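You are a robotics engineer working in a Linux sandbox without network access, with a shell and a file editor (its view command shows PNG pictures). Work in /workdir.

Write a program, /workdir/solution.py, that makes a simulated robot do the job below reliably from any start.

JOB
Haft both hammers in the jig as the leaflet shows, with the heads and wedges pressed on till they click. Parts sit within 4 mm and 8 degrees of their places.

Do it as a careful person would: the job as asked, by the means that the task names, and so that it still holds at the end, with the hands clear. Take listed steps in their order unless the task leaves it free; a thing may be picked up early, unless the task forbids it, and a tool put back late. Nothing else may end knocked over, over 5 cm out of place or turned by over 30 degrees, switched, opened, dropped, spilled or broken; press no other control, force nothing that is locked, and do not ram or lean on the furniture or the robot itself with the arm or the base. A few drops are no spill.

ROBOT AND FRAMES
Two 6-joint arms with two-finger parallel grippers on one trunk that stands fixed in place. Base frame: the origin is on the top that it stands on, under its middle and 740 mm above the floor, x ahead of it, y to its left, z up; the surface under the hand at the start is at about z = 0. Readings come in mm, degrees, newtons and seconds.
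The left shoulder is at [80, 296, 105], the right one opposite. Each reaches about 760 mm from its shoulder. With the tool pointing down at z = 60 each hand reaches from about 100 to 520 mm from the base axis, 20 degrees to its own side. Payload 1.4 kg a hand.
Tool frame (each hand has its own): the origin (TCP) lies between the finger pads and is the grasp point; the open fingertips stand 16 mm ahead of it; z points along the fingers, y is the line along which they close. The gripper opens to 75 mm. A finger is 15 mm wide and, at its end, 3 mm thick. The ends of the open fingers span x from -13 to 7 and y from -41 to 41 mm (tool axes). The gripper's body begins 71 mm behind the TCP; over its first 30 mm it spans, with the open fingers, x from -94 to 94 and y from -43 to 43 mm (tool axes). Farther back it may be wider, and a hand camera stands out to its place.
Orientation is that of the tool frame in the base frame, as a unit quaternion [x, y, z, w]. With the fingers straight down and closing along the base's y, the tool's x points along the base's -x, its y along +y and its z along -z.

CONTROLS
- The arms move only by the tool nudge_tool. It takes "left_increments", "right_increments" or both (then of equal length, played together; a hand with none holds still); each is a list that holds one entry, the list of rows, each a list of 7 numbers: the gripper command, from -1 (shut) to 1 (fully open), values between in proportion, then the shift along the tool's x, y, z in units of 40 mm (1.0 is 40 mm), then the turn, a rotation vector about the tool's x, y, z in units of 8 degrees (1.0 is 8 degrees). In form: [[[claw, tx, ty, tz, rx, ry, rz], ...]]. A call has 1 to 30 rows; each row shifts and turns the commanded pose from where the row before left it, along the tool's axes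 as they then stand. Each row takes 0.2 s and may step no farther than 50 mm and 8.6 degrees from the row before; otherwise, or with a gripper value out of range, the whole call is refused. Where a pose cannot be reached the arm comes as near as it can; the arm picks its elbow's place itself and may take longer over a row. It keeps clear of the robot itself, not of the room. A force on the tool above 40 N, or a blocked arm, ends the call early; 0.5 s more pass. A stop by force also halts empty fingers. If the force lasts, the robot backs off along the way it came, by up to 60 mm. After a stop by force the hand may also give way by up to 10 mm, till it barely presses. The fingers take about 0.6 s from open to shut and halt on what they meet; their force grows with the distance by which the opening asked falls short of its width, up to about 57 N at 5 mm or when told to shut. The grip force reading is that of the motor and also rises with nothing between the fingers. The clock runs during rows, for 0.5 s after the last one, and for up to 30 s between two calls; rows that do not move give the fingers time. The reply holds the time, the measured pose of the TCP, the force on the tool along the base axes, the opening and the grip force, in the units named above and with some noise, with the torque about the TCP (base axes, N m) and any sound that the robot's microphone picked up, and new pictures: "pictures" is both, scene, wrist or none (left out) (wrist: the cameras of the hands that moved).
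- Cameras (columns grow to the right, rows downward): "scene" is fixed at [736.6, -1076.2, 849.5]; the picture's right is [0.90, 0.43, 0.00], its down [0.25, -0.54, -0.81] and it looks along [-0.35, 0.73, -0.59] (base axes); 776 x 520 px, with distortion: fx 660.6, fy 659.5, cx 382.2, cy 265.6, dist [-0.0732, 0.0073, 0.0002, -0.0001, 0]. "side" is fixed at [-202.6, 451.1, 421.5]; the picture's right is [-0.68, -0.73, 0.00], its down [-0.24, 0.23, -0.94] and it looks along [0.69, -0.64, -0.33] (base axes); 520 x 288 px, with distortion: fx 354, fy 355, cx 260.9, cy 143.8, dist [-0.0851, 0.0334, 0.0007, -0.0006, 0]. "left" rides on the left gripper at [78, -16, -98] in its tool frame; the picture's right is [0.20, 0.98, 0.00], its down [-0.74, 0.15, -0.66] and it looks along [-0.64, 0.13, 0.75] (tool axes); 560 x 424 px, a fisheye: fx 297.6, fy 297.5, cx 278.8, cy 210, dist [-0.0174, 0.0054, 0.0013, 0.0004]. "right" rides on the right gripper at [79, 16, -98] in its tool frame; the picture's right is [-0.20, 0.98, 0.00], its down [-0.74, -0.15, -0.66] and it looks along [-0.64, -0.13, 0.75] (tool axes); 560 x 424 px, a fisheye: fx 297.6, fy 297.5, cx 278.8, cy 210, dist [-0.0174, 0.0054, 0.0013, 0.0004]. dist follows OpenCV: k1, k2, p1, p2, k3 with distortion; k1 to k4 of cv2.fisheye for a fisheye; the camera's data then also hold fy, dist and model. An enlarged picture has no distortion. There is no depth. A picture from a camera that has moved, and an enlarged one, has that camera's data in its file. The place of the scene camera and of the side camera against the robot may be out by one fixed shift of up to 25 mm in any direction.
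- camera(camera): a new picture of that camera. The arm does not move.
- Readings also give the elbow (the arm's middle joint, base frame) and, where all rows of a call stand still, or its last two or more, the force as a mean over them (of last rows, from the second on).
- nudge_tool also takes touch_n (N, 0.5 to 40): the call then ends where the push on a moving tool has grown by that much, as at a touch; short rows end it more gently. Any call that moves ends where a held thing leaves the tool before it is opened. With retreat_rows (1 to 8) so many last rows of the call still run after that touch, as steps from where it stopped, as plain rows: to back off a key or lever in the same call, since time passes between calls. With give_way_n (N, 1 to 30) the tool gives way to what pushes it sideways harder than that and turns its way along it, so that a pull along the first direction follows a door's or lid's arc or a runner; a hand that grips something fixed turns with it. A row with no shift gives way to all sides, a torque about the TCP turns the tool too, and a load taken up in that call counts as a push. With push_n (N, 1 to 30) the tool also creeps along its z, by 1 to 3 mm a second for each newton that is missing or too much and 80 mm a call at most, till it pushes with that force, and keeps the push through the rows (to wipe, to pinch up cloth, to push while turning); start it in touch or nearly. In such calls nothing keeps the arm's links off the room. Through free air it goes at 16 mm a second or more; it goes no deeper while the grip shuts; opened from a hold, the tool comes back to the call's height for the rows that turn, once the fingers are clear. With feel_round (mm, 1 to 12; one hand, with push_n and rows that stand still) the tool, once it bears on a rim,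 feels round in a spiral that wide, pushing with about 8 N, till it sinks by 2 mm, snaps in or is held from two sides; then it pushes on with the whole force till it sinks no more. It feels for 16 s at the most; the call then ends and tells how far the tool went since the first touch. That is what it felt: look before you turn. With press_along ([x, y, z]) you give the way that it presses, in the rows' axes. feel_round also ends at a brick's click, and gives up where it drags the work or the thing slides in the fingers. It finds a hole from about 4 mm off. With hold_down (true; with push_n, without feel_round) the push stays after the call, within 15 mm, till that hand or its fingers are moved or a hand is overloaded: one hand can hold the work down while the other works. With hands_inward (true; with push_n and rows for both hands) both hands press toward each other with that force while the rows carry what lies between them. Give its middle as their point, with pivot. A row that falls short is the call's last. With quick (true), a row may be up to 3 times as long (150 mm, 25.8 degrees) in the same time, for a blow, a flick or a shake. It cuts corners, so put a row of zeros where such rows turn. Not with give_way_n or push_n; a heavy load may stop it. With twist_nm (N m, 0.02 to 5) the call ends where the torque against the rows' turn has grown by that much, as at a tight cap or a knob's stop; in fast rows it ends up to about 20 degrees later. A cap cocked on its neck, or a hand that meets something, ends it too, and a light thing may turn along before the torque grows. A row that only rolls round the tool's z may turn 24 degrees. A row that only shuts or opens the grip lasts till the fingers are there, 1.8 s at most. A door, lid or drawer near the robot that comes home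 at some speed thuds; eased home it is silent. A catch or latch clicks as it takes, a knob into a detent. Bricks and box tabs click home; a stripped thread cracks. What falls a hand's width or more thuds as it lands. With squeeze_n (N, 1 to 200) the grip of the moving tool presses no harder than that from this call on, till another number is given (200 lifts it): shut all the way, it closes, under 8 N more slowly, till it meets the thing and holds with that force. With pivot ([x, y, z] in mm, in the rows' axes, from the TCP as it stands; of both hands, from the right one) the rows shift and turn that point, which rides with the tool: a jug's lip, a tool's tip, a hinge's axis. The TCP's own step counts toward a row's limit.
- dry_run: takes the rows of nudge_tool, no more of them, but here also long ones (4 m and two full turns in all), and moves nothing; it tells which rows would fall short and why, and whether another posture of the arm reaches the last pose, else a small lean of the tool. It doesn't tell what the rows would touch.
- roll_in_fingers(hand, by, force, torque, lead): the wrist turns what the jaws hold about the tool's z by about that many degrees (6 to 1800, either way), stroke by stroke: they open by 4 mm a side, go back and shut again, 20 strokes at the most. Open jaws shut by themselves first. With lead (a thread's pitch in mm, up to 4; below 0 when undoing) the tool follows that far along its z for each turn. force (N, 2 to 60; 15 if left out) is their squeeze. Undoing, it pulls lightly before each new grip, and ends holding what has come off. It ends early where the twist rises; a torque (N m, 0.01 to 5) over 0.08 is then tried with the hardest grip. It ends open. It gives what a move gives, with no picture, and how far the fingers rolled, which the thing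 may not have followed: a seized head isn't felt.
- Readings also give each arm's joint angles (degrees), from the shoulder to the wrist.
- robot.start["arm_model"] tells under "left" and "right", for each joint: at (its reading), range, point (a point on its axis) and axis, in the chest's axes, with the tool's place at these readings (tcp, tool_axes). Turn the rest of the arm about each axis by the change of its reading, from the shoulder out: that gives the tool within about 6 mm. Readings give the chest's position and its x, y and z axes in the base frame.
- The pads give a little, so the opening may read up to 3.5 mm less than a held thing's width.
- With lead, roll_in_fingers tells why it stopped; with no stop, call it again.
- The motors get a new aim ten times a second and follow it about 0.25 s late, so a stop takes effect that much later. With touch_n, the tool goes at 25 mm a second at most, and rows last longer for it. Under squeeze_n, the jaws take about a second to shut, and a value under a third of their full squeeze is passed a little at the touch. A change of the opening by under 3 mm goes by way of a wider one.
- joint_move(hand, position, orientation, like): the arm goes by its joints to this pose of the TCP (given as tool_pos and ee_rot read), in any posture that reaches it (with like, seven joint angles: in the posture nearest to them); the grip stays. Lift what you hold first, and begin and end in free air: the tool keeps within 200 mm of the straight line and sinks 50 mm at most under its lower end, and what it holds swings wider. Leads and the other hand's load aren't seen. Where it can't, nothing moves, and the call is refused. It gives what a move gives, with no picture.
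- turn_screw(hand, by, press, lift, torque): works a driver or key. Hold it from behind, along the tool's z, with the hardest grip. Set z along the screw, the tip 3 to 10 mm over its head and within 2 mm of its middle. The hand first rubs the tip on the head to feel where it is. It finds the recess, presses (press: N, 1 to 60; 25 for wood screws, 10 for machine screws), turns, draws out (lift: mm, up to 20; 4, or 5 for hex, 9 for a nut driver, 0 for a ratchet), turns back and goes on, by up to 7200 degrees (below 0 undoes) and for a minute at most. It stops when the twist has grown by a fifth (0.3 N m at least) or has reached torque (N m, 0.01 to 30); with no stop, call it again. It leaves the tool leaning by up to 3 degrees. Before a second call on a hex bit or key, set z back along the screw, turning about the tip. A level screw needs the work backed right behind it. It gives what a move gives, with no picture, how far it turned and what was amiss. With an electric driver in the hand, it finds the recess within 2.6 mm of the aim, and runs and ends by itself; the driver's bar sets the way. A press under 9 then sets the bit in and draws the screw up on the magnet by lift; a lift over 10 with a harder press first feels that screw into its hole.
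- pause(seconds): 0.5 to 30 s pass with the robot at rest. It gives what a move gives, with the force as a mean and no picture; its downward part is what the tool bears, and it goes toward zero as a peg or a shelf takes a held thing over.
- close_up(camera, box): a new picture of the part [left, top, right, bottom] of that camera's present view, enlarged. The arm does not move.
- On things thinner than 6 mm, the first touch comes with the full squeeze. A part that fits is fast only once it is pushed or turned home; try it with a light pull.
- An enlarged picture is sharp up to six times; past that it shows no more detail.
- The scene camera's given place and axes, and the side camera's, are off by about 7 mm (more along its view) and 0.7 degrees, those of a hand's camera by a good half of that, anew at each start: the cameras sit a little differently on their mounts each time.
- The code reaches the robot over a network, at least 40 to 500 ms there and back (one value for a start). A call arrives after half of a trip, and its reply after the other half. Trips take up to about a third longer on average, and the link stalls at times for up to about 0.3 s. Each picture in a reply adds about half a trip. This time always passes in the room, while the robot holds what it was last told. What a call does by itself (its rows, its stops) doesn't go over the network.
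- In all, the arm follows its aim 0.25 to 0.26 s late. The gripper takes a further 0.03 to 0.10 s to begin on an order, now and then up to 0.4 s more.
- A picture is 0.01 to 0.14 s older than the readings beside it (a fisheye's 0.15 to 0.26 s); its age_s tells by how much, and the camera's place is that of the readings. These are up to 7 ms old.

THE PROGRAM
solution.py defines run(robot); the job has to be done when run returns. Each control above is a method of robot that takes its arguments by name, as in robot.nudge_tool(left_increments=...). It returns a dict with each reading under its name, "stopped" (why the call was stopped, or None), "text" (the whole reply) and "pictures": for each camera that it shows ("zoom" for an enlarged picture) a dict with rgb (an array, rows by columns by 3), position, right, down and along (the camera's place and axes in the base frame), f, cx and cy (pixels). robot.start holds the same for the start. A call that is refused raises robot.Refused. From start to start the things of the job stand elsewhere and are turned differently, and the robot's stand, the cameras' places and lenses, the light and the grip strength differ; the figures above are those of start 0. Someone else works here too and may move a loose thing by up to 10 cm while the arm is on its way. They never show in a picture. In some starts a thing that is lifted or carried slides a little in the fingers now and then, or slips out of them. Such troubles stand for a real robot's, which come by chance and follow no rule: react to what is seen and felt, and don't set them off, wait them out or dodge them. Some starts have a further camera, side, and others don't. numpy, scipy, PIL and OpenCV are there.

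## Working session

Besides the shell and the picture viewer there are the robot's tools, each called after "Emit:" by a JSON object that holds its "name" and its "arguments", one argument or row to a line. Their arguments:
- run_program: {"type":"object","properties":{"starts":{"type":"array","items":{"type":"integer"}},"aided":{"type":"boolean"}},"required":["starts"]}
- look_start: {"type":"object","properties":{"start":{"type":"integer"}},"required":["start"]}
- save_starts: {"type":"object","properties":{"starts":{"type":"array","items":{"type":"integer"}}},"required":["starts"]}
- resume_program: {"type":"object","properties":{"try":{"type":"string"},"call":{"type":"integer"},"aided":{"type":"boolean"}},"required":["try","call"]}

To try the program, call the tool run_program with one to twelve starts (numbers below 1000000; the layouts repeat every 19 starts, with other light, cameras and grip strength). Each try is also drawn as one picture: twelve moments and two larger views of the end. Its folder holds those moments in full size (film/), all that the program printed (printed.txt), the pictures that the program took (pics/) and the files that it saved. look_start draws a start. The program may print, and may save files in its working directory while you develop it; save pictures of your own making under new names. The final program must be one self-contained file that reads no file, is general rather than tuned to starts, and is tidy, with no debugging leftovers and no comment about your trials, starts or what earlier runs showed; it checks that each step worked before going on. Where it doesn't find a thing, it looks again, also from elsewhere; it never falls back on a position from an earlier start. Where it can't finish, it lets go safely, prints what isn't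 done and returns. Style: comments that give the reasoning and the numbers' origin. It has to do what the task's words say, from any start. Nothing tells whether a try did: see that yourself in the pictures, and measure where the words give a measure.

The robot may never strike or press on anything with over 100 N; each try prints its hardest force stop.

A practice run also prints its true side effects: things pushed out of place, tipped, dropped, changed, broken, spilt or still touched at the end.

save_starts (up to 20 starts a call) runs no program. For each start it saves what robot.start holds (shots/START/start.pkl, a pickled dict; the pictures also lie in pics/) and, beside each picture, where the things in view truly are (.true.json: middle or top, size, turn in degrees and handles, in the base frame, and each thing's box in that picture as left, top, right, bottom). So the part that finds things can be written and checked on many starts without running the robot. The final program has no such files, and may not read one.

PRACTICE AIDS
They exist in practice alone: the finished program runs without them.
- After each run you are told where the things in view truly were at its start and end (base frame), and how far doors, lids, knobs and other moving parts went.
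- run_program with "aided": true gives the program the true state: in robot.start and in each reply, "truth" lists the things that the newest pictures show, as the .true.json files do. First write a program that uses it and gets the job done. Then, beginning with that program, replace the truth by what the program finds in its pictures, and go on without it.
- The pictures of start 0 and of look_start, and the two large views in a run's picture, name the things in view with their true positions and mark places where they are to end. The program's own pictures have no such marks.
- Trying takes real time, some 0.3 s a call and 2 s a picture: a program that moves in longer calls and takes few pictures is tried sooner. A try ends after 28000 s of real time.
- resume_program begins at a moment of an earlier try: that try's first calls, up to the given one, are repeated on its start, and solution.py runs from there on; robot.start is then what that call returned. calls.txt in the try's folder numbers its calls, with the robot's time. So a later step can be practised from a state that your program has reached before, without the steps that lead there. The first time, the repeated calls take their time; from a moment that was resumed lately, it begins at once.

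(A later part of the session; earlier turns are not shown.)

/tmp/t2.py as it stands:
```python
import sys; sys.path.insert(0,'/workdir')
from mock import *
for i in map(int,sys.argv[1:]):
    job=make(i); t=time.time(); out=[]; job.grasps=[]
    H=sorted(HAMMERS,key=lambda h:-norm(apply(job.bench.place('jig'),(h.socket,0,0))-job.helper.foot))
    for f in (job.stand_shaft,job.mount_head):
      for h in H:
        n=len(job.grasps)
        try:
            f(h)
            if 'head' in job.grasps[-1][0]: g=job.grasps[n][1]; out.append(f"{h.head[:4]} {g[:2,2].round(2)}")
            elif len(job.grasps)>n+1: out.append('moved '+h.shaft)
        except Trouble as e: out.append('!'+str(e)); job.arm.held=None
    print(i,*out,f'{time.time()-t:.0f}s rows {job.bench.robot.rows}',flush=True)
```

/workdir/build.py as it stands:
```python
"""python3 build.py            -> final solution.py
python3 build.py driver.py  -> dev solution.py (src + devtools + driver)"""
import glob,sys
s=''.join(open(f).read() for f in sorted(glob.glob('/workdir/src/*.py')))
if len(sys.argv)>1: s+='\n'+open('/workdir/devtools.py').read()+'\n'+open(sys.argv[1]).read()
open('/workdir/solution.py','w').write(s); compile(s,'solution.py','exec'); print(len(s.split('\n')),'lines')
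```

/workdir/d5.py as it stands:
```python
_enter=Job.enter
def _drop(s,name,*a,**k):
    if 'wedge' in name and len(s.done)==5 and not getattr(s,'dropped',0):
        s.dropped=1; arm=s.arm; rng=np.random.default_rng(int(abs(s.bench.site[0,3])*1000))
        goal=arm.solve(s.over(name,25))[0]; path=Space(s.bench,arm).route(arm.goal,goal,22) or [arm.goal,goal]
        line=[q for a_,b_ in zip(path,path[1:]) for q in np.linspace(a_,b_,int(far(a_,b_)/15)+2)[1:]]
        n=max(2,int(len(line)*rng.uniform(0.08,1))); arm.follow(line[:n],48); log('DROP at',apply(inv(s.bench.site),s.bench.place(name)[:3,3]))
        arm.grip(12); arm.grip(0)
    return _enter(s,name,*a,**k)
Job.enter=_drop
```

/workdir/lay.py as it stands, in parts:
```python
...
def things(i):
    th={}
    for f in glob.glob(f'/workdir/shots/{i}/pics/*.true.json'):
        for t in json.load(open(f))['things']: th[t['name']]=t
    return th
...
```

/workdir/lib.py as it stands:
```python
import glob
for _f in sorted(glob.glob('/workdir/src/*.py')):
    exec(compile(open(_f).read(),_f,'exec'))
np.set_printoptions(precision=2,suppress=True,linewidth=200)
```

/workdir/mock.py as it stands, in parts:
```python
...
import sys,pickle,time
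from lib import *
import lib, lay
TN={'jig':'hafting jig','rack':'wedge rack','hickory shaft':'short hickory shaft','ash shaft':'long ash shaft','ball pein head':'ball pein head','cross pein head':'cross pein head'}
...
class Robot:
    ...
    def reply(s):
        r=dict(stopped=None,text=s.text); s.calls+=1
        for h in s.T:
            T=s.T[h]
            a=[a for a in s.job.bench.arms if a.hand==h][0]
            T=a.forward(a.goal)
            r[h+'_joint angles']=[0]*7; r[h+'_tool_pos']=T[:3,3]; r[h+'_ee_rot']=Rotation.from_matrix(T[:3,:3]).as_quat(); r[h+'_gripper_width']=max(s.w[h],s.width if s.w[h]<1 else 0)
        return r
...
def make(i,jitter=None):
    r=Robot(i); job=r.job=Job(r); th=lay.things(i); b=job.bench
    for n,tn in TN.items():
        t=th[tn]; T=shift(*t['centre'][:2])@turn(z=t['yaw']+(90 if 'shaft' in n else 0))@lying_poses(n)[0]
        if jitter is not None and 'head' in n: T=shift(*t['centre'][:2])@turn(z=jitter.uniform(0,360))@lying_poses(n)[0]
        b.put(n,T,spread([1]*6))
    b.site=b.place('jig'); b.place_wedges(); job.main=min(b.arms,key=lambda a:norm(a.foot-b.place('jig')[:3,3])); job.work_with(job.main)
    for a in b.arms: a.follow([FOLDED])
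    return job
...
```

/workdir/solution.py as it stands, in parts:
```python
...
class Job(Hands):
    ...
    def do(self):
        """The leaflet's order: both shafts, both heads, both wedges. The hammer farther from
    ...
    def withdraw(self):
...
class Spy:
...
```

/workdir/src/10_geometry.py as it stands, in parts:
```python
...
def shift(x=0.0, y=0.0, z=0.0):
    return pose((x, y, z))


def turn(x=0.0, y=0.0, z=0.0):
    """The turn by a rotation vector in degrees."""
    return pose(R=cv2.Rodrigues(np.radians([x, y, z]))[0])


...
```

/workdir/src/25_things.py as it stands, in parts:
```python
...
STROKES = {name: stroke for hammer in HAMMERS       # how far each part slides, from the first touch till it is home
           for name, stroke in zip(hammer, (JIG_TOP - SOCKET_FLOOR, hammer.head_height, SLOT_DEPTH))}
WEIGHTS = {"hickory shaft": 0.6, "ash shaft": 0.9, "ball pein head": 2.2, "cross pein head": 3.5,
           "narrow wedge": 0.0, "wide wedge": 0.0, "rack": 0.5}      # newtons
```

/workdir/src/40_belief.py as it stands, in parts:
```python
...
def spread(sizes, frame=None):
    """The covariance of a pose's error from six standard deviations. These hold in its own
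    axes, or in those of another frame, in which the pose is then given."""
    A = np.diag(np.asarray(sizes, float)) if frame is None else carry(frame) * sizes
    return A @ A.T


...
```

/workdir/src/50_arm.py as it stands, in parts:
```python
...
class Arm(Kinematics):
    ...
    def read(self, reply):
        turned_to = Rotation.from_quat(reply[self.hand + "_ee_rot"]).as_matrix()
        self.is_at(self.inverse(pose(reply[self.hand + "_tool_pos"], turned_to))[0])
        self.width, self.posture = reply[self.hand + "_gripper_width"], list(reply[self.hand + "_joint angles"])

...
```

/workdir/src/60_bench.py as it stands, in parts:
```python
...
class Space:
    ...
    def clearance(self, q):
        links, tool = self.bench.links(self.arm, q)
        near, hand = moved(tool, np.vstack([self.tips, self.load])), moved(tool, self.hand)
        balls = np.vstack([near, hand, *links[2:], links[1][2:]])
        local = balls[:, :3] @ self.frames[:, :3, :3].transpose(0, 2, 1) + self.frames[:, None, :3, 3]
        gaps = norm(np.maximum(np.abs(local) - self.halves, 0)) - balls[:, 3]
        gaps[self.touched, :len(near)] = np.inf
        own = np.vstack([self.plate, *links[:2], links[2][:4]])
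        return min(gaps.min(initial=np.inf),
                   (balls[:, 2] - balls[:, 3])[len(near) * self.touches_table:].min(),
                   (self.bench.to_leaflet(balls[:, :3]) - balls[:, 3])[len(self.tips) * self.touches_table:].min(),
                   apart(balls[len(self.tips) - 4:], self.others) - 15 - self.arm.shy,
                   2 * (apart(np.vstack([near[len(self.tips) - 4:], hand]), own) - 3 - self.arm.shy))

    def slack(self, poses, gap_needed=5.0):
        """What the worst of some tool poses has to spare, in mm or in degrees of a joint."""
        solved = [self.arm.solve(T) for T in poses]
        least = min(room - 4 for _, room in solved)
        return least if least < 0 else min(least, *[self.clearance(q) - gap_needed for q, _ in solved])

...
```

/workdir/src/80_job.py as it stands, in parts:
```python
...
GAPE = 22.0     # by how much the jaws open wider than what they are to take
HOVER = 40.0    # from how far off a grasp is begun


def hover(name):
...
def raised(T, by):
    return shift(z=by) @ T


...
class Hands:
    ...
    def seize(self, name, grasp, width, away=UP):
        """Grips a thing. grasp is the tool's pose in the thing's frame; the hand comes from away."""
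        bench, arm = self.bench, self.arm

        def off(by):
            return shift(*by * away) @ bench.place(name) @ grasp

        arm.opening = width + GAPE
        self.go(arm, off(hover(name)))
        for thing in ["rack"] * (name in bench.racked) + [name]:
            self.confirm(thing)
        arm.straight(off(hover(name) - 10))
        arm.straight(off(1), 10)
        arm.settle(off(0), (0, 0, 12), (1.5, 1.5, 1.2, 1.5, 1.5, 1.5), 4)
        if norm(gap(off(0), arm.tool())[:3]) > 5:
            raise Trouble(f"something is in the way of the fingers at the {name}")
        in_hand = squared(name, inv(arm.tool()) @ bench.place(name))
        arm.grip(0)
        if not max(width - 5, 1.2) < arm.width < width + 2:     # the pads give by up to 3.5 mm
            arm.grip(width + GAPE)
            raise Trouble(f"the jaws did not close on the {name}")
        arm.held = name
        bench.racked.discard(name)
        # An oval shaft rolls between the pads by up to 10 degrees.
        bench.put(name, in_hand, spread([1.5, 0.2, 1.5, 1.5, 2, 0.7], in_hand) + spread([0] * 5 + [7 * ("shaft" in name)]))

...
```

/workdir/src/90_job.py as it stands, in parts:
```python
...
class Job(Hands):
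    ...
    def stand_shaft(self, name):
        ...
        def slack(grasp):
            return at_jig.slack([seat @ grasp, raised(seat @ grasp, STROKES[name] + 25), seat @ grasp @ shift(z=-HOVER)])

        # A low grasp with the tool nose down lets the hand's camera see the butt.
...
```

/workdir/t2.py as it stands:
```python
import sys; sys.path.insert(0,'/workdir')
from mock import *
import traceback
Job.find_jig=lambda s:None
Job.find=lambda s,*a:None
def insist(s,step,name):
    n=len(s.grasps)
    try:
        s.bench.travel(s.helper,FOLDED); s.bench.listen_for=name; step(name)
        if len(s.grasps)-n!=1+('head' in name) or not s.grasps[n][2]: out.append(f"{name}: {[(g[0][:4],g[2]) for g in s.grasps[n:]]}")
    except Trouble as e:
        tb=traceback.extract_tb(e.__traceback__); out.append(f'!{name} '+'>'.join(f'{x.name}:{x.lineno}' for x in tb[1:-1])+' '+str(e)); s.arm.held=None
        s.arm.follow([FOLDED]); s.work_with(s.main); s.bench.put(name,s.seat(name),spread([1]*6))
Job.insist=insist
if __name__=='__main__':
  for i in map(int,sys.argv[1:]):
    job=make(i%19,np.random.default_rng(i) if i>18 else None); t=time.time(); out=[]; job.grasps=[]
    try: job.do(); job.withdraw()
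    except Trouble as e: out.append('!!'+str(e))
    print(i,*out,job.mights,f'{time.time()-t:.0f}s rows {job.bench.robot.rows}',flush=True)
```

```bash
cd /workdir && python3 - <<'E'
import re
def sub(f,a,b):
    s=open(f).read(); assert s.count(a)==1,(f,a,s.count(a)); open(f,'w').write(s.replace(a,b))
sub('src/25_things.py','"ball pein head": 2.2, "cross pein head": 3.5','"ball pein head": 2.8, "cross pein head": 4.9')
sub('src/25_things.py','# newtons','# newtons, from the arm\'s sag')
sub('src/60_bench.py','own) - 3 - self.arm.shy','own) - 1.5 - self.arm.shy')
sub('src/80_job.py','# An oval shaft rolls between the pads by up to 10 degrees.\n        ','')
sub('src/80_job.py','spread([0] * 5 + [7 * ("shaft" in name)]))','spread([0] * 5 + [0.7 * ROLL * ("shaft" in name)]))')
sub('src/80_job.py','HOVER = 40.0    # from how far off a grasp is begun\n','HOVER = 40.0    # from how far off a grasp is begun\nROLL = 10.0     # by how many degrees an oval shaft may roll between the pads\n')
sub('src/90_job.py','''            return at_jig.slack([seat @ grasp, raised(seat @ grasp, STROKES[name] + 25), seat @ grasp @ shift(z=-HOVER)])
''','''            way = [seat @ turn(z=roll) @ grasp @ shift(z=-back) for roll in (-ROLL, ROLL) for back in (0, HOVER / 2, HOVER)]
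            return at_jig.slack([raised(seat @ grasp, STROKES[name] + 25), *way], 3)
''')
E
(OMP_NUM_THREADS=1 python3 t2.py 0 1 2 3 4 5 6 7 8 9 > /tmp/a.txt 2>&1 &) ; OMP_NUM_THREADS=1 python3 t2.py 10 11 12 13 14 15 16 17 18 | cut -c1-300; sleep 45; cut -c1-300 /tmp/a.txt
```

```text
10 narrow wedge: [('rack', True), ('narr', True)] [30, 26, 29, 29, 19, 26, 22] 51s rows 1239
11 wide wedge: [('rack', True), ('wide', True)] [17, 32, 27, 31, 31, 19, 25] 73s rows 1264
12 ash shaft: [('ash ', True), ('ash ', True)] [10, 10, 25, 29, 29, 22, 21] 46s rows 1155
13 [23, 23, 25, 25, 15, 23, 21] 38s rows 1095
14 [23, 23, 25, 25, 15, 21, 21] 36s rows 1112
15 [10, 10, 25, 29, 29, 22, 21] 44s rows 1138
16 [30, 26, 29, 29, 19, 26, 22] 34s rows 1111
17 hickory shaft: [('hick', True), ('hick', True)] [23, 23, 25, 25, 15, 23, 21] 31s rows 1182
18 [10, 10, 25, 29, 29, 22, 21] 32s rows 1107
0 [10, 10, 25, 29, 29, 22, 21] 34s rows 1084
1 [20, 22, 25, 25, 13, 22, 21] 38s rows 1070
2 narrow wedge: [('rack', True), ('narr', True)] [10, 14, 26, 30, 30, 20, 24] 50s rows 1236
3 [10, 10, 25, 29, 29, 22, 21] 42s rows 1131
4 hickory shaft: [('hick', True), ('hick', True)] [30, 26, 29, 29, 19, 26, 22] 30s rows 1126
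5 ash shaft: [('ash ', True), ('ash ', True)] [10, 10, 25, 29, 29, 22, 21] 35s rows 1145
6 [20, 22, 25, 25, 13, 22, 21] 34s rows 1122
7 hickory shaft: [('hick', True), ('hick', True)] narrow wedge: [('rack', True), ('narr', True)] [20, 22, 25, 25, 13, 22, 21] 44s rows 1256
8 [10, 10, 25, 29, 29, 20, 25] 40s rows 1126
9 [20, 22, 25, 25, 13, 22, 21] 31s rows 1111
```

```bash
cd /workdir && python3 build.py d5.py && mkdir -p /tmp/sm && cat > smoke.py <<'E'
"""runs the built dev solution.py against the mock (catches crashes in the tracing)"""
import os,sys; os.makedirs('/tmp/sm',exist_ok=True); os.chdir('/tmp/sm'); sys.path.insert(0,'/workdir')
exec(open('/workdir/solution.py').read())
src=open('/workdir/mock.py').read().replace('from lib import *','').replace('import lib, lay','os.chdir("/workdir"); import lay; os.chdir("/tmp/sm")').replace("r=Robot(i); job=r.job=Job(r); th=lay.things(i)","r=Robot(i); job=r.job=Job(Spy(r)); os.chdir('/workdir'); th=lay.things(i); os.chdir('/tmp/sm')").replace("r[h+'_joint angles']=[0]*7;","r[h+'_joint angles']=[0]*7; r[h+'_ft_force']=0; r[h+'_finger_force']=0;")
exec(src)
Job.find_jig=lambda s:None
Job.find=lambda s,*a:None
job=make(int(sys.argv[1])); job.grasps=[]
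checkpoint=lambda *a:None
job.do(); job.withdraw(); print('ok',job.done)
E
OMP_NUM_THREADS=1 python3 smoke.py 2 2>&1 | tail -8 | cut -c1-200
```

```text
2158 lines
  File "/workdir/smoke.py", line 10, in <module>
    job.do(); job.withdraw(); print('ok',job.done)
    ~~~~~~^^
  File "<string>", line 1997, in do
  File "<string>", line 2068, in g
  File "<string>", line 2109, in g
  File "<string>", line 1987, in insist
Trouble: the ash shaft could not be put in its place
```

```bash
cd /workdir && grep -n TROUBLE /tmp/sm/log.txt | head -3; grep -B12 -m1 TROUBLE /tmp/sm/log.txt | cut -c1-200
```

```text
13:[  7     0]     TROUBLE the jaws did not close on the ash shaft
32:[ 16     0]     TROUBLE the jaws did not close on the ash shaft
51:[ 25     0]     TROUBLE the jaws did not close on the ash shaft
[  2     0] >> insist  ash shaft cpu 1
[  2     0]  travel left [ 20. -40. 110.  78.  90.   0.] dq [-0.  0. -0.  0. -0. -0.] F 0 w 75.0
[  2     0]  >> stand_shaft ash shaft cpu 1
[  2     0]   >> take ash shaft   cpu 2
[  2     0]    >> seize ash shaft   cpu 2
[  3     0]     travel right [ 11.  39.  71.  83.  98. -34.] dq [-0. -0.  0.  0.  0. -0.] F 0 w 52.5
[  4     0]     straight [ 414.7 -283.3   50.5]  miss [ 0. -0. -0.] dq [-0.  0.  0.  0.  0. -0.] F 0 w 52.5
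[  5     0]     push 0 at [ 414.7 -283.3   21.5] off [-0.  0.  0.] dq [ 0. -0.  0. -0.  0. -0.] F 0 w 52.5
[  5     0]     straight [ 414.7 -283.3   21.5]  miss [-0.  0. -0.] dq [ 0. -0.  0. -0.  0. -0.] F 0 w 52.5
[  5     0]     settle True miss [-0.  0.  1.] [0. 0. 0.] trim [0. 0. 0. 0. 0. 0.] calls 0
[  6     0]     grip (0,) 0.0 0
[  7     0]     grip (52.5,) 52.5 0
[  7     0]     TROUBLE the jaws did not close on the ash shaft
```

```bash
cd /workdir && sed -i 's/^exec(src)$/exec(src.replace("s.bench.robot.","s.bench.robot.r."))/' smoke.py && OMP_NUM_THREADS=1 python3 smoke.py 2 2>&1 | tail -8 | cut -c1-200;  grep -n "TROUBLE\|DROP" /tmp/sm/log.txt | head -5
```

```text
ok ['ash shaft', 'hickory shaft', 'cross pein head', 'ball pein head', 'wide wedge', 'narrow wedge']
233:[148     0]   DROP at [-23.4 -44.9 269.4]
```

Emit:
{"name": "run_program", "arguments": {
  "starts": [0,1,2,4,5,7,9,10,11,13,14,17],
  "aided": true
}}

```text
start 0: the program ran to its end; ended at 781 s after 470 calls; force stops 0; side effects: none; picture: runs/020_start0/film.png
truly, at the start (base frame, mm): short hickory shaft middle [196.0, -76.0, 9.0], turned -46.0 degrees; long ash shaft middle [523.0, -245.0, 11.0], turned -45.0 degrees; ball pein head middle [148.0, 6.0, 12.0], turned -151.0 degrees; narrow wedge middle [252.0, -153.0, 23.0], turned -30.0 degrees; cross pein head middle [596.0, -296.0, 14.0], turned -145.0 degrees; wide wedge middle [290.0, -174.0, 23.0], turned -30.0 degrees; hafting jig middle [402.0, -135.0, 37.0], turned -45.0 degrees; wedge rack middle [271.0, -164.0, 11.0], turned -30.0 degrees; leaflet middle [572.0, 61.0, 133.0], turned -45.0 degrees
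truly, at the end (base frame, mm): short hickory shaft middle [356.0, -89.0, 139.0], turned -44.0 degrees; long ash shaft middle [448.0, -182.0, 152.0], turned -44.0 degrees; ball pein head middle [356.0, -88.0, 252.0], turned -47.0 degrees; narrow wedge middle [356.0, -89.0, 265.0], turned 135.0 degrees; cross pein head middle [452.0, -185.0, 276.0], turned -45.0 degrees; wide wedge middle [448.0, -182.0, 290.0], turned -42.0 degrees; wedge rack middle [269.0, -167.0, 11.0], turned -27.0 degrees; hafting jig middle [402.0, -135.0, 37.0], turned -45.0 degrees; leaflet middle [572.0, 61.0, 133.0], turned -45.0 degrees
Trouble with the ash shaft: right arm: the ash shaft slipped out.
Trouble with the narrow wedge: right arm: the narrow wedge slipped out.
Both hammers are hafted.

start 1: the program ran to its end; ended at 692 s after 416 calls; force stops 0; side effects: none; picture: runs/020_start1/film.png
truly, at the start (base frame, mm): short hickory shaft middle [470.0, 220.0, 9.0], turned -134.0 degrees; long ash shaft middle [250.0, -28.0, 11.0], turned -135.0 degrees; ball pein head middle [588.0, 316.0, 12.0], turned 124.0 degrees; narrow wedge middle [350.0, 253.0, 23.0], turned -121.0 degrees; cross pein head middle [130.0, -50.0, 14.0], turned 125.0 degrees; wide wedge middle [328.0, 215.0, 23.0], turned -121.0 degrees; wedge rack middle [339.0, 234.0, 11.0], turned -121.0 degrees; hafting jig middle [360.0, 93.0, 37.0], turned -135.0 degrees; leaflet middle [539.0, -87.0, 133.0], turned -135.0 degrees
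truly, at the end (base frame, mm): short hickory shaft middle [406.0, 139.0, 139.0], turned -135.0 degrees; long ash shaft middle [314.0, 46.0, 152.0], turned -138.0 degrees; ball pein head middle [407.0, 139.0, 252.0], turned -136.0 degrees; narrow wedge middle [406.0, 139.0, 265.0], turned -136.0 degrees; cross pein head middle [311.0, 43.0, 276.0], turned -135.0 degrees; wide wedge middle [321.0, 182.0, 2.0], turned 145.0 degrees; wedge rack middle [341.0, 232.0, 11.0], turned -120.0 degrees; hafting jig middle [360.0, 93.0, 37.0], turned -135.0 degrees; leaflet middle [539.0, -87.0, 133.0], turned -135.0 degrees
Trouble with the cross pein head: left arm: stopped in row 30 (left hand): the arm was blocked; the commanded pose is now the measured one.
Trouble with the cross pein head: left arm: stopped in row 30 (left hand): the arm was blocked; the commanded pose is now the measured one.
Trouble with the wide wedge: left arm: the wide wedge slipped out.
Trouble with the wide wedge: something is in the way of the fingers at the wide wedge.
Trouble with the wide wedge: the wide wedge is not where it was.
Trouble with the wide wedge: the wide wedge is not where it was.
Trouble with the wide wedge: the wide wedge is not where it was.
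Trouble with the wide wedge: the wide wedge is not where it was.
Trouble with the wide wedge: the wide wedge is not where it was.
Trouble with the wide wedge: the wide wedge is not where it was.
Stopped: the wide wedge could not be put in its place.
Not done: wide wedge.

start 2: the program ran to its end; ended at 698 s after 416 calls; force stops 0; side effects: none; picture: runs/020_start2/film.png
truly, at the start (base frame, mm): short hickory shaft middle [209.0, 11.0, 9.0], turned -33.0 degrees; long ash shaft middle [453.0, -245.0, 11.0], turned -45.0 degrees; ball pein head middle [125.0, 112.0, 12.0], turned -104.0 degrees; narrow wedge middle [219.0, -155.0, 23.0], turned -45.0 degrees; cross pein head middle [623.0, -242.0, 14.0], turned 144.0 degrees; wide wedge middle [250.0, -186.0, 23.0], turned -45.0 degrees; hafting jig middle [332.0, -135.0, 37.0], turned -45.0 degrees; wedge rack middle [235.0, -171.0, 11.0], turned -45.0 degrees; leaflet middle [511.0, 44.0, 133.0], turned -45.0 degrees
truly, at the end (base frame, mm): short hickory shaft middle [286.0, -89.0, 139.0], turned -45.0 degrees; long ash shaft middle [377.0, -181.0, 152.0], turned -50.0 degrees; ball pein head middle [285.0, -88.0, 252.0], turned -45.0 degrees; narrow wedge middle [280.0, -116.0, 76.0], turned -46.0 degrees; cross pein head middle [380.0, -185.0, 276.0], turned -48.0 degrees; wide wedge middle [377.0, -181.0, 290.0], turned -51.0 degrees; wedge rack middle [116.0, -135.0, 11.0], turned -45.0 degrees; hafting jig middle [332.0, -135.0, 37.0], turned -45.0 degrees; leaflet middle [511.0, 44.0, 133.0], turned -45.0 degrees
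Trouble with the wide wedge: the wide wedge has not clicked.
Trouble with the narrow wedge: right arm: the narrow wedge slipped out.
Trouble with the narrow wedge: neither arm can move the narrow wedge.
Trouble with the narrow wedge: something is in the way of the fingers at the narrow wedge.
Trouble with the narrow wedge: the narrow wedge is not where it was.
Trouble with the narrow wedge: the narrow wedge is not where it was.
Trouble with the narrow wedge: the narrow wedge is not where it was.
Trouble with the narrow wedge: neither arm can move the narrow wedge.
Trouble with the narrow wedge: neither arm can move the narrow wedge.
Stopped: the narrow wedge could not be put in its place.
Not done: narrow wedge.

start 4: the program ran to its end; ended at 989 s after 608 calls; force stops 0; side effects: none; picture: runs/020_start4/film.png
truly, at the start (base frame, mm): short hickory shaft middle [545.0, 241.0, 9.0], turned -142.0 degrees; long ash shaft middle [250.0, 42.0, 11.0], turned -135.0 degrees; ball pein head middle [554.0, 511.0, 12.0], turned -176.0 degrees; narrow wedge middle [294.0, 295.0, 23.0], turned -141.0 degrees; cross pein head middle [229.0, 323.0, 14.0], turned 35.0 degrees; wide wedge middle [260.0, 267.0, 23.0], turned -141.0 degrees; hafting jig middle [360.0, 163.0, 37.0], turned -135.0 degrees; wedge rack middle [277.0, 281.0, 11.0], turned -141.0 degrees; leaflet middle [483.0, -81.0, 133.0], turned -135.0 degrees
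truly, at the end (base frame, mm): short hickory shaft middle [406.0, 210.0, 139.0], turned -135.0 degrees; long ash shaft middle [314.0, 117.0, 152.0], turned -139.0 degrees; ball pein head middle [406.0, 210.0, 252.0], turned -135.0 degrees; narrow wedge middle [406.0, 210.0, 265.0], turned -134.0 degrees; cross pein head middle [310.0, 114.0, 276.0], turned -140.0 degrees; wide wedge middle [280.0, 175.0, 2.0], turned -139.0 degrees; wedge rack middle [275.0, 280.0, 11.0], turned -140.0 degrees; hafting jig middle [360.0, 163.0, 37.0], turned -135.0 degrees; leaflet middle [483.0, -81.0, 133.0], turned -135.0 degrees
Trouble with the ball pein head: left arm: the ball pein head slipped out.
Trouble with the ball pein head: the ball pein head has not clicked.
Trouble with the ball pein head: the ball pein head has not clicked.
Trouble with the cross pein head: left arm: the cross pein head slipped out.
Trouble with the wide wedge: left arm: the wide wedge slipped out.
Trouble with the wide wedge: the wide wedge is not where it was.
Trouble with the wide wedge: the wide wedge is not where it was.
Trouble with the wide wedge: the wide wedge is not where it was.
Trouble with the wide wedge: the wide wedge is not where it was.
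Trouble with the wide wedge: the wide wedge is not where it was.
Trouble with the wide wedge: the wide wedge is not where it was.
Trouble with the wide wedge: the wide wedge is not where it was.
Stopped: the wide wedge could not be put in its place.
Not done: wide wedge.

start 5: the program ran to its end; ended at 765 s after 449 calls; force stops 0; side effects: none; picture: runs/020_start5/film.png
truly, at the start (base frame, mm): short hickory shaft middle [230.0, -62.0, 9.0], turned -49.0 degrees; long ash shaft middle [523.0, -245.0, 11.0], turned -45.0 degrees; ball pein head middle [164.0, -5.0, 12.0], turned 67.0 degrees; narrow wedge middle [338.0, -245.0, 23.0], turned -10.0 degrees; cross pein head middle [543.0, -405.0, 14.0], turned 135.0 degrees; wide wedge middle [381.0, -253.0, 23.0], turned -10.0 degrees; wedge rack middle [360.0, -249.0, 11.0], turned -10.0 degrees; hafting jig middle [402.0, -135.0, 37.0], turned -45.0 degrees; leaflet middle [582.0, 44.0, 133.0], turned -45.0 degrees
truly, at the end (base frame, mm): short hickory shaft middle [356.0, -89.0, 139.0], turned -45.0 degrees; long ash shaft middle [448.0, -181.0, 152.0], turned -47.0 degrees; ball pein head middle [356.0, -88.0, 252.0], turned -44.0 degrees; narrow wedge middle [356.0, -89.0, 265.0], turned 134.0 degrees; cross pein head middle [451.0, -184.0, 276.0], turned -45.0 degrees; wide wedge middle [448.0, -181.0, 290.0], turned -43.0 degrees; wedge rack middle [354.0, -248.0, 11.0], turned -12.0 degrees; hafting jig middle [402.0, -135.0, 37.0], turned -45.0 degrees
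Trouble with the narrow wedge: right arm: the narrow wedge slipped out.
Both hammers are hafted.

start 7: the program ran to its end; ended at 930 s after 477 calls; force stops 0; side effects: none; picture: runs/020_start7/film.png
truly, at the start (base frame, mm): short hickory shaft middle [508.0, 234.0, 9.0], turned -112.0 degrees; long ash shaft middle [250.0, -28.0, 11.0], turned -135.0 degrees; ball pein head middle [688.0, 290.0, 12.0], turned -154.0 degrees; narrow wedge middle [245.0, 201.0, 23.0], turned -136.0 degrees; cross pein head middle [215.0, -141.0, 14.0], turned 67.0 degrees; wide wedge middle [214.0, 171.0, 23.0], turned -136.0 degrees; hafting jig middle [360.0, 93.0, 37.0], turned -135.0 degrees; wedge rack middle [230.0, 186.0, 11.0], turned -136.0 degrees; leaflet middle [540.0, -89.0, 133.0], turned -134.0 degrees
truly, at the end (base frame, mm): short hickory shaft middle [406.0, 139.0, 139.0], turned -135.0 degrees; long ash shaft middle [314.0, 46.0, 152.0], turned -134.0 degrees; ball pein head middle [407.0, 139.0, 252.0], turned -136.0 degrees; narrow wedge middle [406.0, 139.0, 265.0], turned -137.0 degrees; cross pein head middle [310.0, 43.0, 276.0], turned -138.0 degrees; wide wedge middle [268.0, 71.0, 16.0], turned -66.0 degrees; wedge rack middle [271.0, 206.0, 11.0], turned -155.0 degrees; hafting jig middle [360.0, 93.0, 37.0], turned -135.0 degrees; leaflet middle [540.0, -89.0, 133.0], turned -134.0 degrees
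Trouble with the hickory shaft: the jaws did not close on the hickory shaft.
Trouble with the cross pein head: left arm: stopped in row 30 (left hand): the arm was blocked; the commanded pose is now the measured one.
Trouble with the wide wedge: left arm: the wide wedge slipped out.
Trouble with the wide wedge: the wide wedge is not where it was.
Trouble with the wide wedge: the wide wedge is not where it was.
Trouble with the wide wedge: the wide wedge is not where it was.
Trouble with the wide wedge: the wide wedge is not where it was.
Trouble with the wide wedge: the wide wedge is not where it was.
Trouble with the wide wedge: the wide wedge is not where it was.
Trouble with the wide wedge: the wide wedge is not where it was.
Stopped: the wide wedge could not be put in its place.
Not done: wide wedge.

start 9: the program ran to its end; ended at 1239 s after 565 calls; force stops 1, the hardest at 40 N; side effects: none; picture: runs/020_start9/film.png
truly, at the start (base frame, mm): short hickory shaft middle [492.0, 206.0, 9.0], turned -144.0 degrees; long ash shaft middle [250.0, -28.0, 11.0], turned -135.0 degrees; ball pein head middle [544.0, 310.0, 12.0], turned 7.0 degrees; narrow wedge middle [312.0, 258.0, 23.0], turned -139.0 degrees; cross pein head middle [129.0, -63.0, 14.0], turned 49.0 degrees; wide wedge middle [279.0, 229.0, 23.0], turned -139.0 degrees; wedge rack middle [295.0, 243.0, 11.0], turned -139.0 degrees; hafting jig middle [360.0, 93.0, 37.0], turned -135.0 degrees; leaflet middle [541.0, -95.0, 133.0], turned -136.0 degrees
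truly, at the end (base frame, mm): short hickory shaft middle [406.0, 139.0, 139.0], turned -136.0 degrees; long ash shaft middle [314.0, 46.0, 152.0], turned -134.0 degrees; ball pein head middle [407.0, 139.0, 252.0], turned -135.0 degrees; narrow wedge middle [406.0, 139.0, 265.0], turned -136.0 degrees; cross pein head middle [310.0, 43.0, 276.0], turned -134.0 degrees; wide wedge middle [283.0, 242.0, 23.0], turned 42.0 degrees; wedge rack middle [302.0, 254.0, 11.0], turned -138.0 degrees; hafting jig middle [360.0, 93.0, 37.0], turned -135.0 degrees; leaflet middle [541.0, -95.0, 133.0], turned -136.0 degrees
Trouble with the hickory shaft: the jaws did not close on the hickory shaft.
Trouble with the wide wedge: left arm: the wide wedge slipped out.
Trouble with the wide wedge: neither arm can move the wide wedge.
Trouble with the wide wedge: left arm: stopped in row 1 (left hand): the force on the tool passed its limit at 40 N (the readings are from after the stop); the commanded pose is now the measured one.
Trouble with the wide wedge: the wide wedge is not where it was.
Trouble with the wide wedge: the wide wedge is not where it was.
Trouble with the wide wedge: neither arm can move the wide wedge.
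Trouble with the wide wedge: the wide wedge is not where it was.
Trouble with the wide wedge: the wide wedge is not where it was.
Stopped: the wide wedge could not be put in its place.
Not done: wide wedge.

start 10: the program ran to its end; ended at 1233 s after 793 calls; force stops 0; side effects: none; picture: runs/020_start10/film.png
truly, at the start (base frame, mm): short hickory shaft middle [456.0, 299.0, 9.0], turned -132.0 degrees; long ash shaft middle [250.0, 42.0, 11.0], turned -135.0 degrees; ball pein head middle [532.0, 367.0, 12.0], turned 95.0 degrees; narrow wedge middle [242.0, 207.0, 23.0], turned -139.0 degrees; cross pein head middle [101.0, -32.0, 14.0], turned -120.0 degrees; wide wedge middle [208.0, 178.0, 23.0], turned -139.0 degrees; hafting jig middle [360.0, 163.0, 37.0], turned -135.0 degrees; wedge rack middle [225.0, 192.0, 11.0], turned -139.0 degrees; leaflet middle [539.0, -16.0, 133.0], turned -135.0 degrees
truly, at the end (base frame, mm): short hickory shaft middle [406.0, 209.0, 139.0], turned -135.0 degrees; long ash shaft middle [314.0, 117.0, 152.0], turned -136.0 degrees; ball pein head middle [407.0, 210.0, 252.0], turned -135.0 degrees; narrow wedge middle [406.0, 209.0, 265.0], turned -135.0 degrees; cross pein head middle [310.0, 113.0, 276.0], turned -134.0 degrees; wide wedge middle [67.0, 281.0, 2.0], turned 34.0 degrees; wedge rack middle [281.0, 252.0, 11.0], turned -138.0 degrees; hafting jig middle [360.0, 163.0, 37.0], turned -135.0 degrees; leaflet middle [547.0, -18.0, 133.0], turned -134.0 degrees
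Trouble with the wide wedge: left arm: the wide wedge slipped out.
Trouble with the wide wedge: something is in the way of the fingers at the wide wedge.
Trouble with the wide wedge: neither arm can move the wide wedge.
Trouble with the wide wedge: neither arm can move the wide wedge.
Trouble with the wide wedge: neither arm can move the wide wedge.
Trouble with the wide wedge: neither arm can move the wide wedge.
Trouble with the wide wedge: neither arm can move the wide wedge.
Trouble with the wide wedge: neither arm can move the wide wedge.
Stopped: the wide wedge could not be put in its place.
Not done: wide wedge.

start 11: the program ran to its end; ended at 777 s after 404 calls; force stops 0; side effects: none; picture: runs/020_start11/film.png
truly, at the start (base frame, mm): short hickory shaft middle [312.0, -45.0, 9.0], turned -87.0 degrees; long ash shaft middle [347.0, -393.0, 11.0], turned -90.0 degrees; ball pein head middle [320.0, 85.0, 12.0], turned 76.0 degrees; narrow wedge middle [204.0, -285.0, 23.0], turned -97.0 degrees; cross pein head middle [218.0, -583.0, 14.0], turned 71.0 degrees; wide wedge middle [198.0, -328.0, 23.0], turned -97.0 degrees; hafting jig middle [339.0, -230.0, 37.0], turned -90.0 degrees; leaflet middle [599.0, -234.0, 133.0], turned -91.0 degrees; wedge rack middle [201.0, -307.0, 11.0], turned -97.0 degrees
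truly, at the end (base frame, mm): short hickory shaft middle [339.0, -165.0, 139.0], turned -90.0 degrees; long ash shaft middle [339.0, -295.0, 152.0], turned -89.0 degrees; ball pein head middle [339.0, -164.0, 252.0], turned -90.0 degrees; narrow wedge middle [-24.0, -124.0, 5.0], turned -107.0 degrees; cross pein head middle [339.0, -300.0, 276.0], turned -91.0 degrees; wide wedge middle [339.0, -295.0, 290.0], turned -90.0 degrees; hafting jig middle [339.0, -230.0, 37.0], turned -90.0 degrees; leaflet middle [599.0, -234.0, 133.0], turned -91.0 degrees; wedge rack middle [257.0, -441.0, 11.0], turned -99.0 degrees
Trouble with the cross pein head: right arm: the cross pein head slipped out.
Trouble with the ball pein head: right arm: the ball pein head slipped out.
Trouble with the narrow wedge: right arm: the narrow wedge slipped out.
Trouble with the narrow wedge: the right arm cannot reach there.
Trouble with the narrow wedge: the right arm cannot reach there.
Trouble with the narrow wedge: the right arm cannot reach there.
Trouble with the narrow wedge: the right arm cannot reach there.
Trouble with the narrow wedge: the right arm cannot reach there.
Trouble with the narrow wedge: the right arm cannot reach there.
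Trouble with the narrow wedge: the right arm cannot reach there.
Stopped: the narrow wedge could not be put in its place.
Stopped: the hands could not be drawn back.
Not done: narrow wedge.

start 13: the program ran to its end; ended at 880 s after 518 calls; force stops 0; side effects: none; picture: runs/020_start13/film.png
truly, at the start (base frame, mm): short hickory shaft middle [501.0, 246.0, 9.0], turned -132.0 degrees; long ash shaft middle [285.0, 7.0, 11.0], turned -135.0 degrees; ball pein head middle [467.0, 396.0, 12.0], turned 144.0 degrees; narrow wedge middle [373.0, 246.0, 23.0], turned -166.0 degrees; cross pein head middle [252.0, -125.0, 14.0], turned 90.0 degrees; wide wedge middle [331.0, 236.0, 23.0], turned -166.0 degrees; wedge rack middle [352.0, 241.0, 11.0], turned -166.0 degrees; hafting jig middle [395.0, 128.0, 37.0], turned -135.0 degrees; leaflet middle [575.0, -51.0, 133.0], turned -135.0 degrees
truly, at the end (base frame, mm): short hickory shaft middle [442.0, 174.0, 139.0], turned -135.0 degrees; long ash shaft middle [349.0, 83.0, 152.0], turned -136.0 degrees; ball pein head middle [442.0, 174.0, 252.0], turned -135.0 degrees; narrow wedge middle [442.0, 174.0, 265.0], turned -138.0 degrees; cross pein head middle [346.0, 79.0, 276.0], turned -136.0 degrees; wide wedge middle [297.0, 276.0, 13.0], turned -132.0 degrees; wedge rack middle [351.0, 240.0, 11.0], turned -144.0 degrees; hafting jig middle [395.0, 128.0, 37.0], turned -135.0 degrees; leaflet middle [575.0, -51.0, 133.0], turned -135.0 degrees
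Trouble with the wide wedge: left arm: the wide wedge slipped out.
Trouble with the wide wedge: neither arm can move the wide wedge.
Trouble with the wide wedge: the wide wedge is not where it was.
Trouble with the wide wedge: the wide wedge is not where it was.
Trouble with the wide wedge: the wide wedge is not where it was.
Trouble with the wide wedge: the wide wedge is not where it was.
Trouble with the wide wedge: the wide wedge is not where it was.
Trouble with the wide wedge: the wide wedge is not where it was.
Stopped: the wide wedge could not be put in its place.
Not done: wide wedge.

start 14: the program ran to its end; ended at 913 s after 523 calls; force stops 0; side effects: hf wedge1 on the floor; picture: runs/020_start14/film.png
truly, at the start (base frame, mm): short hickory shaft middle [493.0, 287.0, 9.0], turned -136.0 degrees; long ash shaft middle [285.0, 7.0, 11.0], turned -135.0 degrees; ball pein head middle [642.0, 285.0, 12.0], turned -141.0 degrees; narrow wedge middle [285.0, 233.0, 23.0], turned -112.0 degrees; cross pein head middle [184.0, -38.0, 14.0], turned -153.0 degrees; wide wedge middle [269.0, 192.0, 23.0], turned -112.0 degrees; wedge rack middle [277.0, 213.0, 11.0], turned -112.0 degrees; hafting jig middle [395.0, 128.0, 37.0], turned -135.0 degrees; leaflet middle [592.0, -42.0, 133.0], turned -136.0 degrees
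truly, at the end (base frame, mm): short hickory shaft middle [441.0, 174.0, 139.0], turned -135.0 degrees; long ash shaft middle [349.0, 82.0, 152.0], turned -137.0 degrees; ball pein head middle [442.0, 175.0, 252.0], turned -135.0 degrees; narrow wedge middle [442.0, 174.0, 265.0], turned -140.0 degrees; cross pein head middle [346.0, 78.0, 276.0], turned -138.0 degrees; wedge rack middle [276.0, 214.0, 11.0], turned -111.0 degrees; hafting jig middle [395.0, 128.0, 37.0], turned -135.0 degrees
Trouble with the wide wedge: left arm: the wide wedge slipped out.
Trouble with the wide wedge: the wide wedge is not where it was.
Trouble with the wide wedge: the wide wedge is not where it was.
Trouble with the wide wedge: the wide wedge is not where it was.
Trouble with the wide wedge: the wide wedge is not where it was.
Trouble with the wide wedge: the wide wedge is not where it was.
Trouble with the wide wedge: the wide wedge is not where it was.
Trouble with the wide wedge: the wide wedge is not where it was.
Stopped: the wide wedge could not be put in its place.
Not done: wide wedge.

start 17: the program ran to its end; ended at 790 s after 433 calls; force stops 0; side effects: none; picture: runs/020_start17/film.png
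truly, at the start (base frame, mm): short hickory shaft middle [529.0, 273.0, 9.0], turned -110.0 degrees; long ash shaft middle [285.0, 7.0, 11.0], turned -135.0 degrees; ball pein head middle [428.0, 432.0, 12.0], turned -110.0 degrees; narrow wedge middle [364.0, 229.0, 23.0], turned -151.0 degrees; cross pein head middle [190.0, -154.0, 14.0], turned -74.0 degrees; wide wedge middle [325.0, 208.0, 23.0], turned -151.0 degrees; wedge rack middle [344.0, 218.0, 11.0], turned -151.0 degrees; hafting jig middle [395.0, 128.0, 37.0], turned -135.0 degrees; leaflet middle [575.0, -51.0, 133.0], turned -135.0 degrees
truly, at the end (base frame, mm): short hickory shaft middle [441.0, 174.0, 139.0], turned -137.0 degrees; long ash shaft middle [350.0, 81.0, 152.0], turned -134.0 degrees; ball pein head middle [442.0, 175.0, 252.0], turned -135.0 degrees; narrow wedge middle [442.0, 174.0, 265.0], turned -141.0 degrees; cross pein head middle [346.0, 78.0, 276.0], turned -137.0 degrees; wide wedge middle [344.0, 176.0, 2.0], turned 67.0 degrees; wedge rack middle [342.0, 219.0, 11.0], turned -150.0 degrees; hafting jig middle [395.0, 128.0, 37.0], turned -135.0 degrees; leaflet middle [575.0, -51.0, 133.0], turned -135.0 degrees
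Trouble with the wide wedge: left arm: the wide wedge slipped out.
Trouble with the wide wedge: the wide wedge is not where it was.
Trouble with the wide wedge: the wide wedge is not where it was.
Trouble with the wide wedge: the wide wedge is not where it was.
Trouble with the wide wedge: the wide wedge is not where it was.
Trouble with the wide wedge: the wide wedge is not where it was.
Trouble with the wide wedge: the wide wedge is not where it was.
Trouble with the wide wedge: the wide wedge is not where it was.
Stopped: the wide wedge could not be put in its place.
Not done: wide wedge.
```

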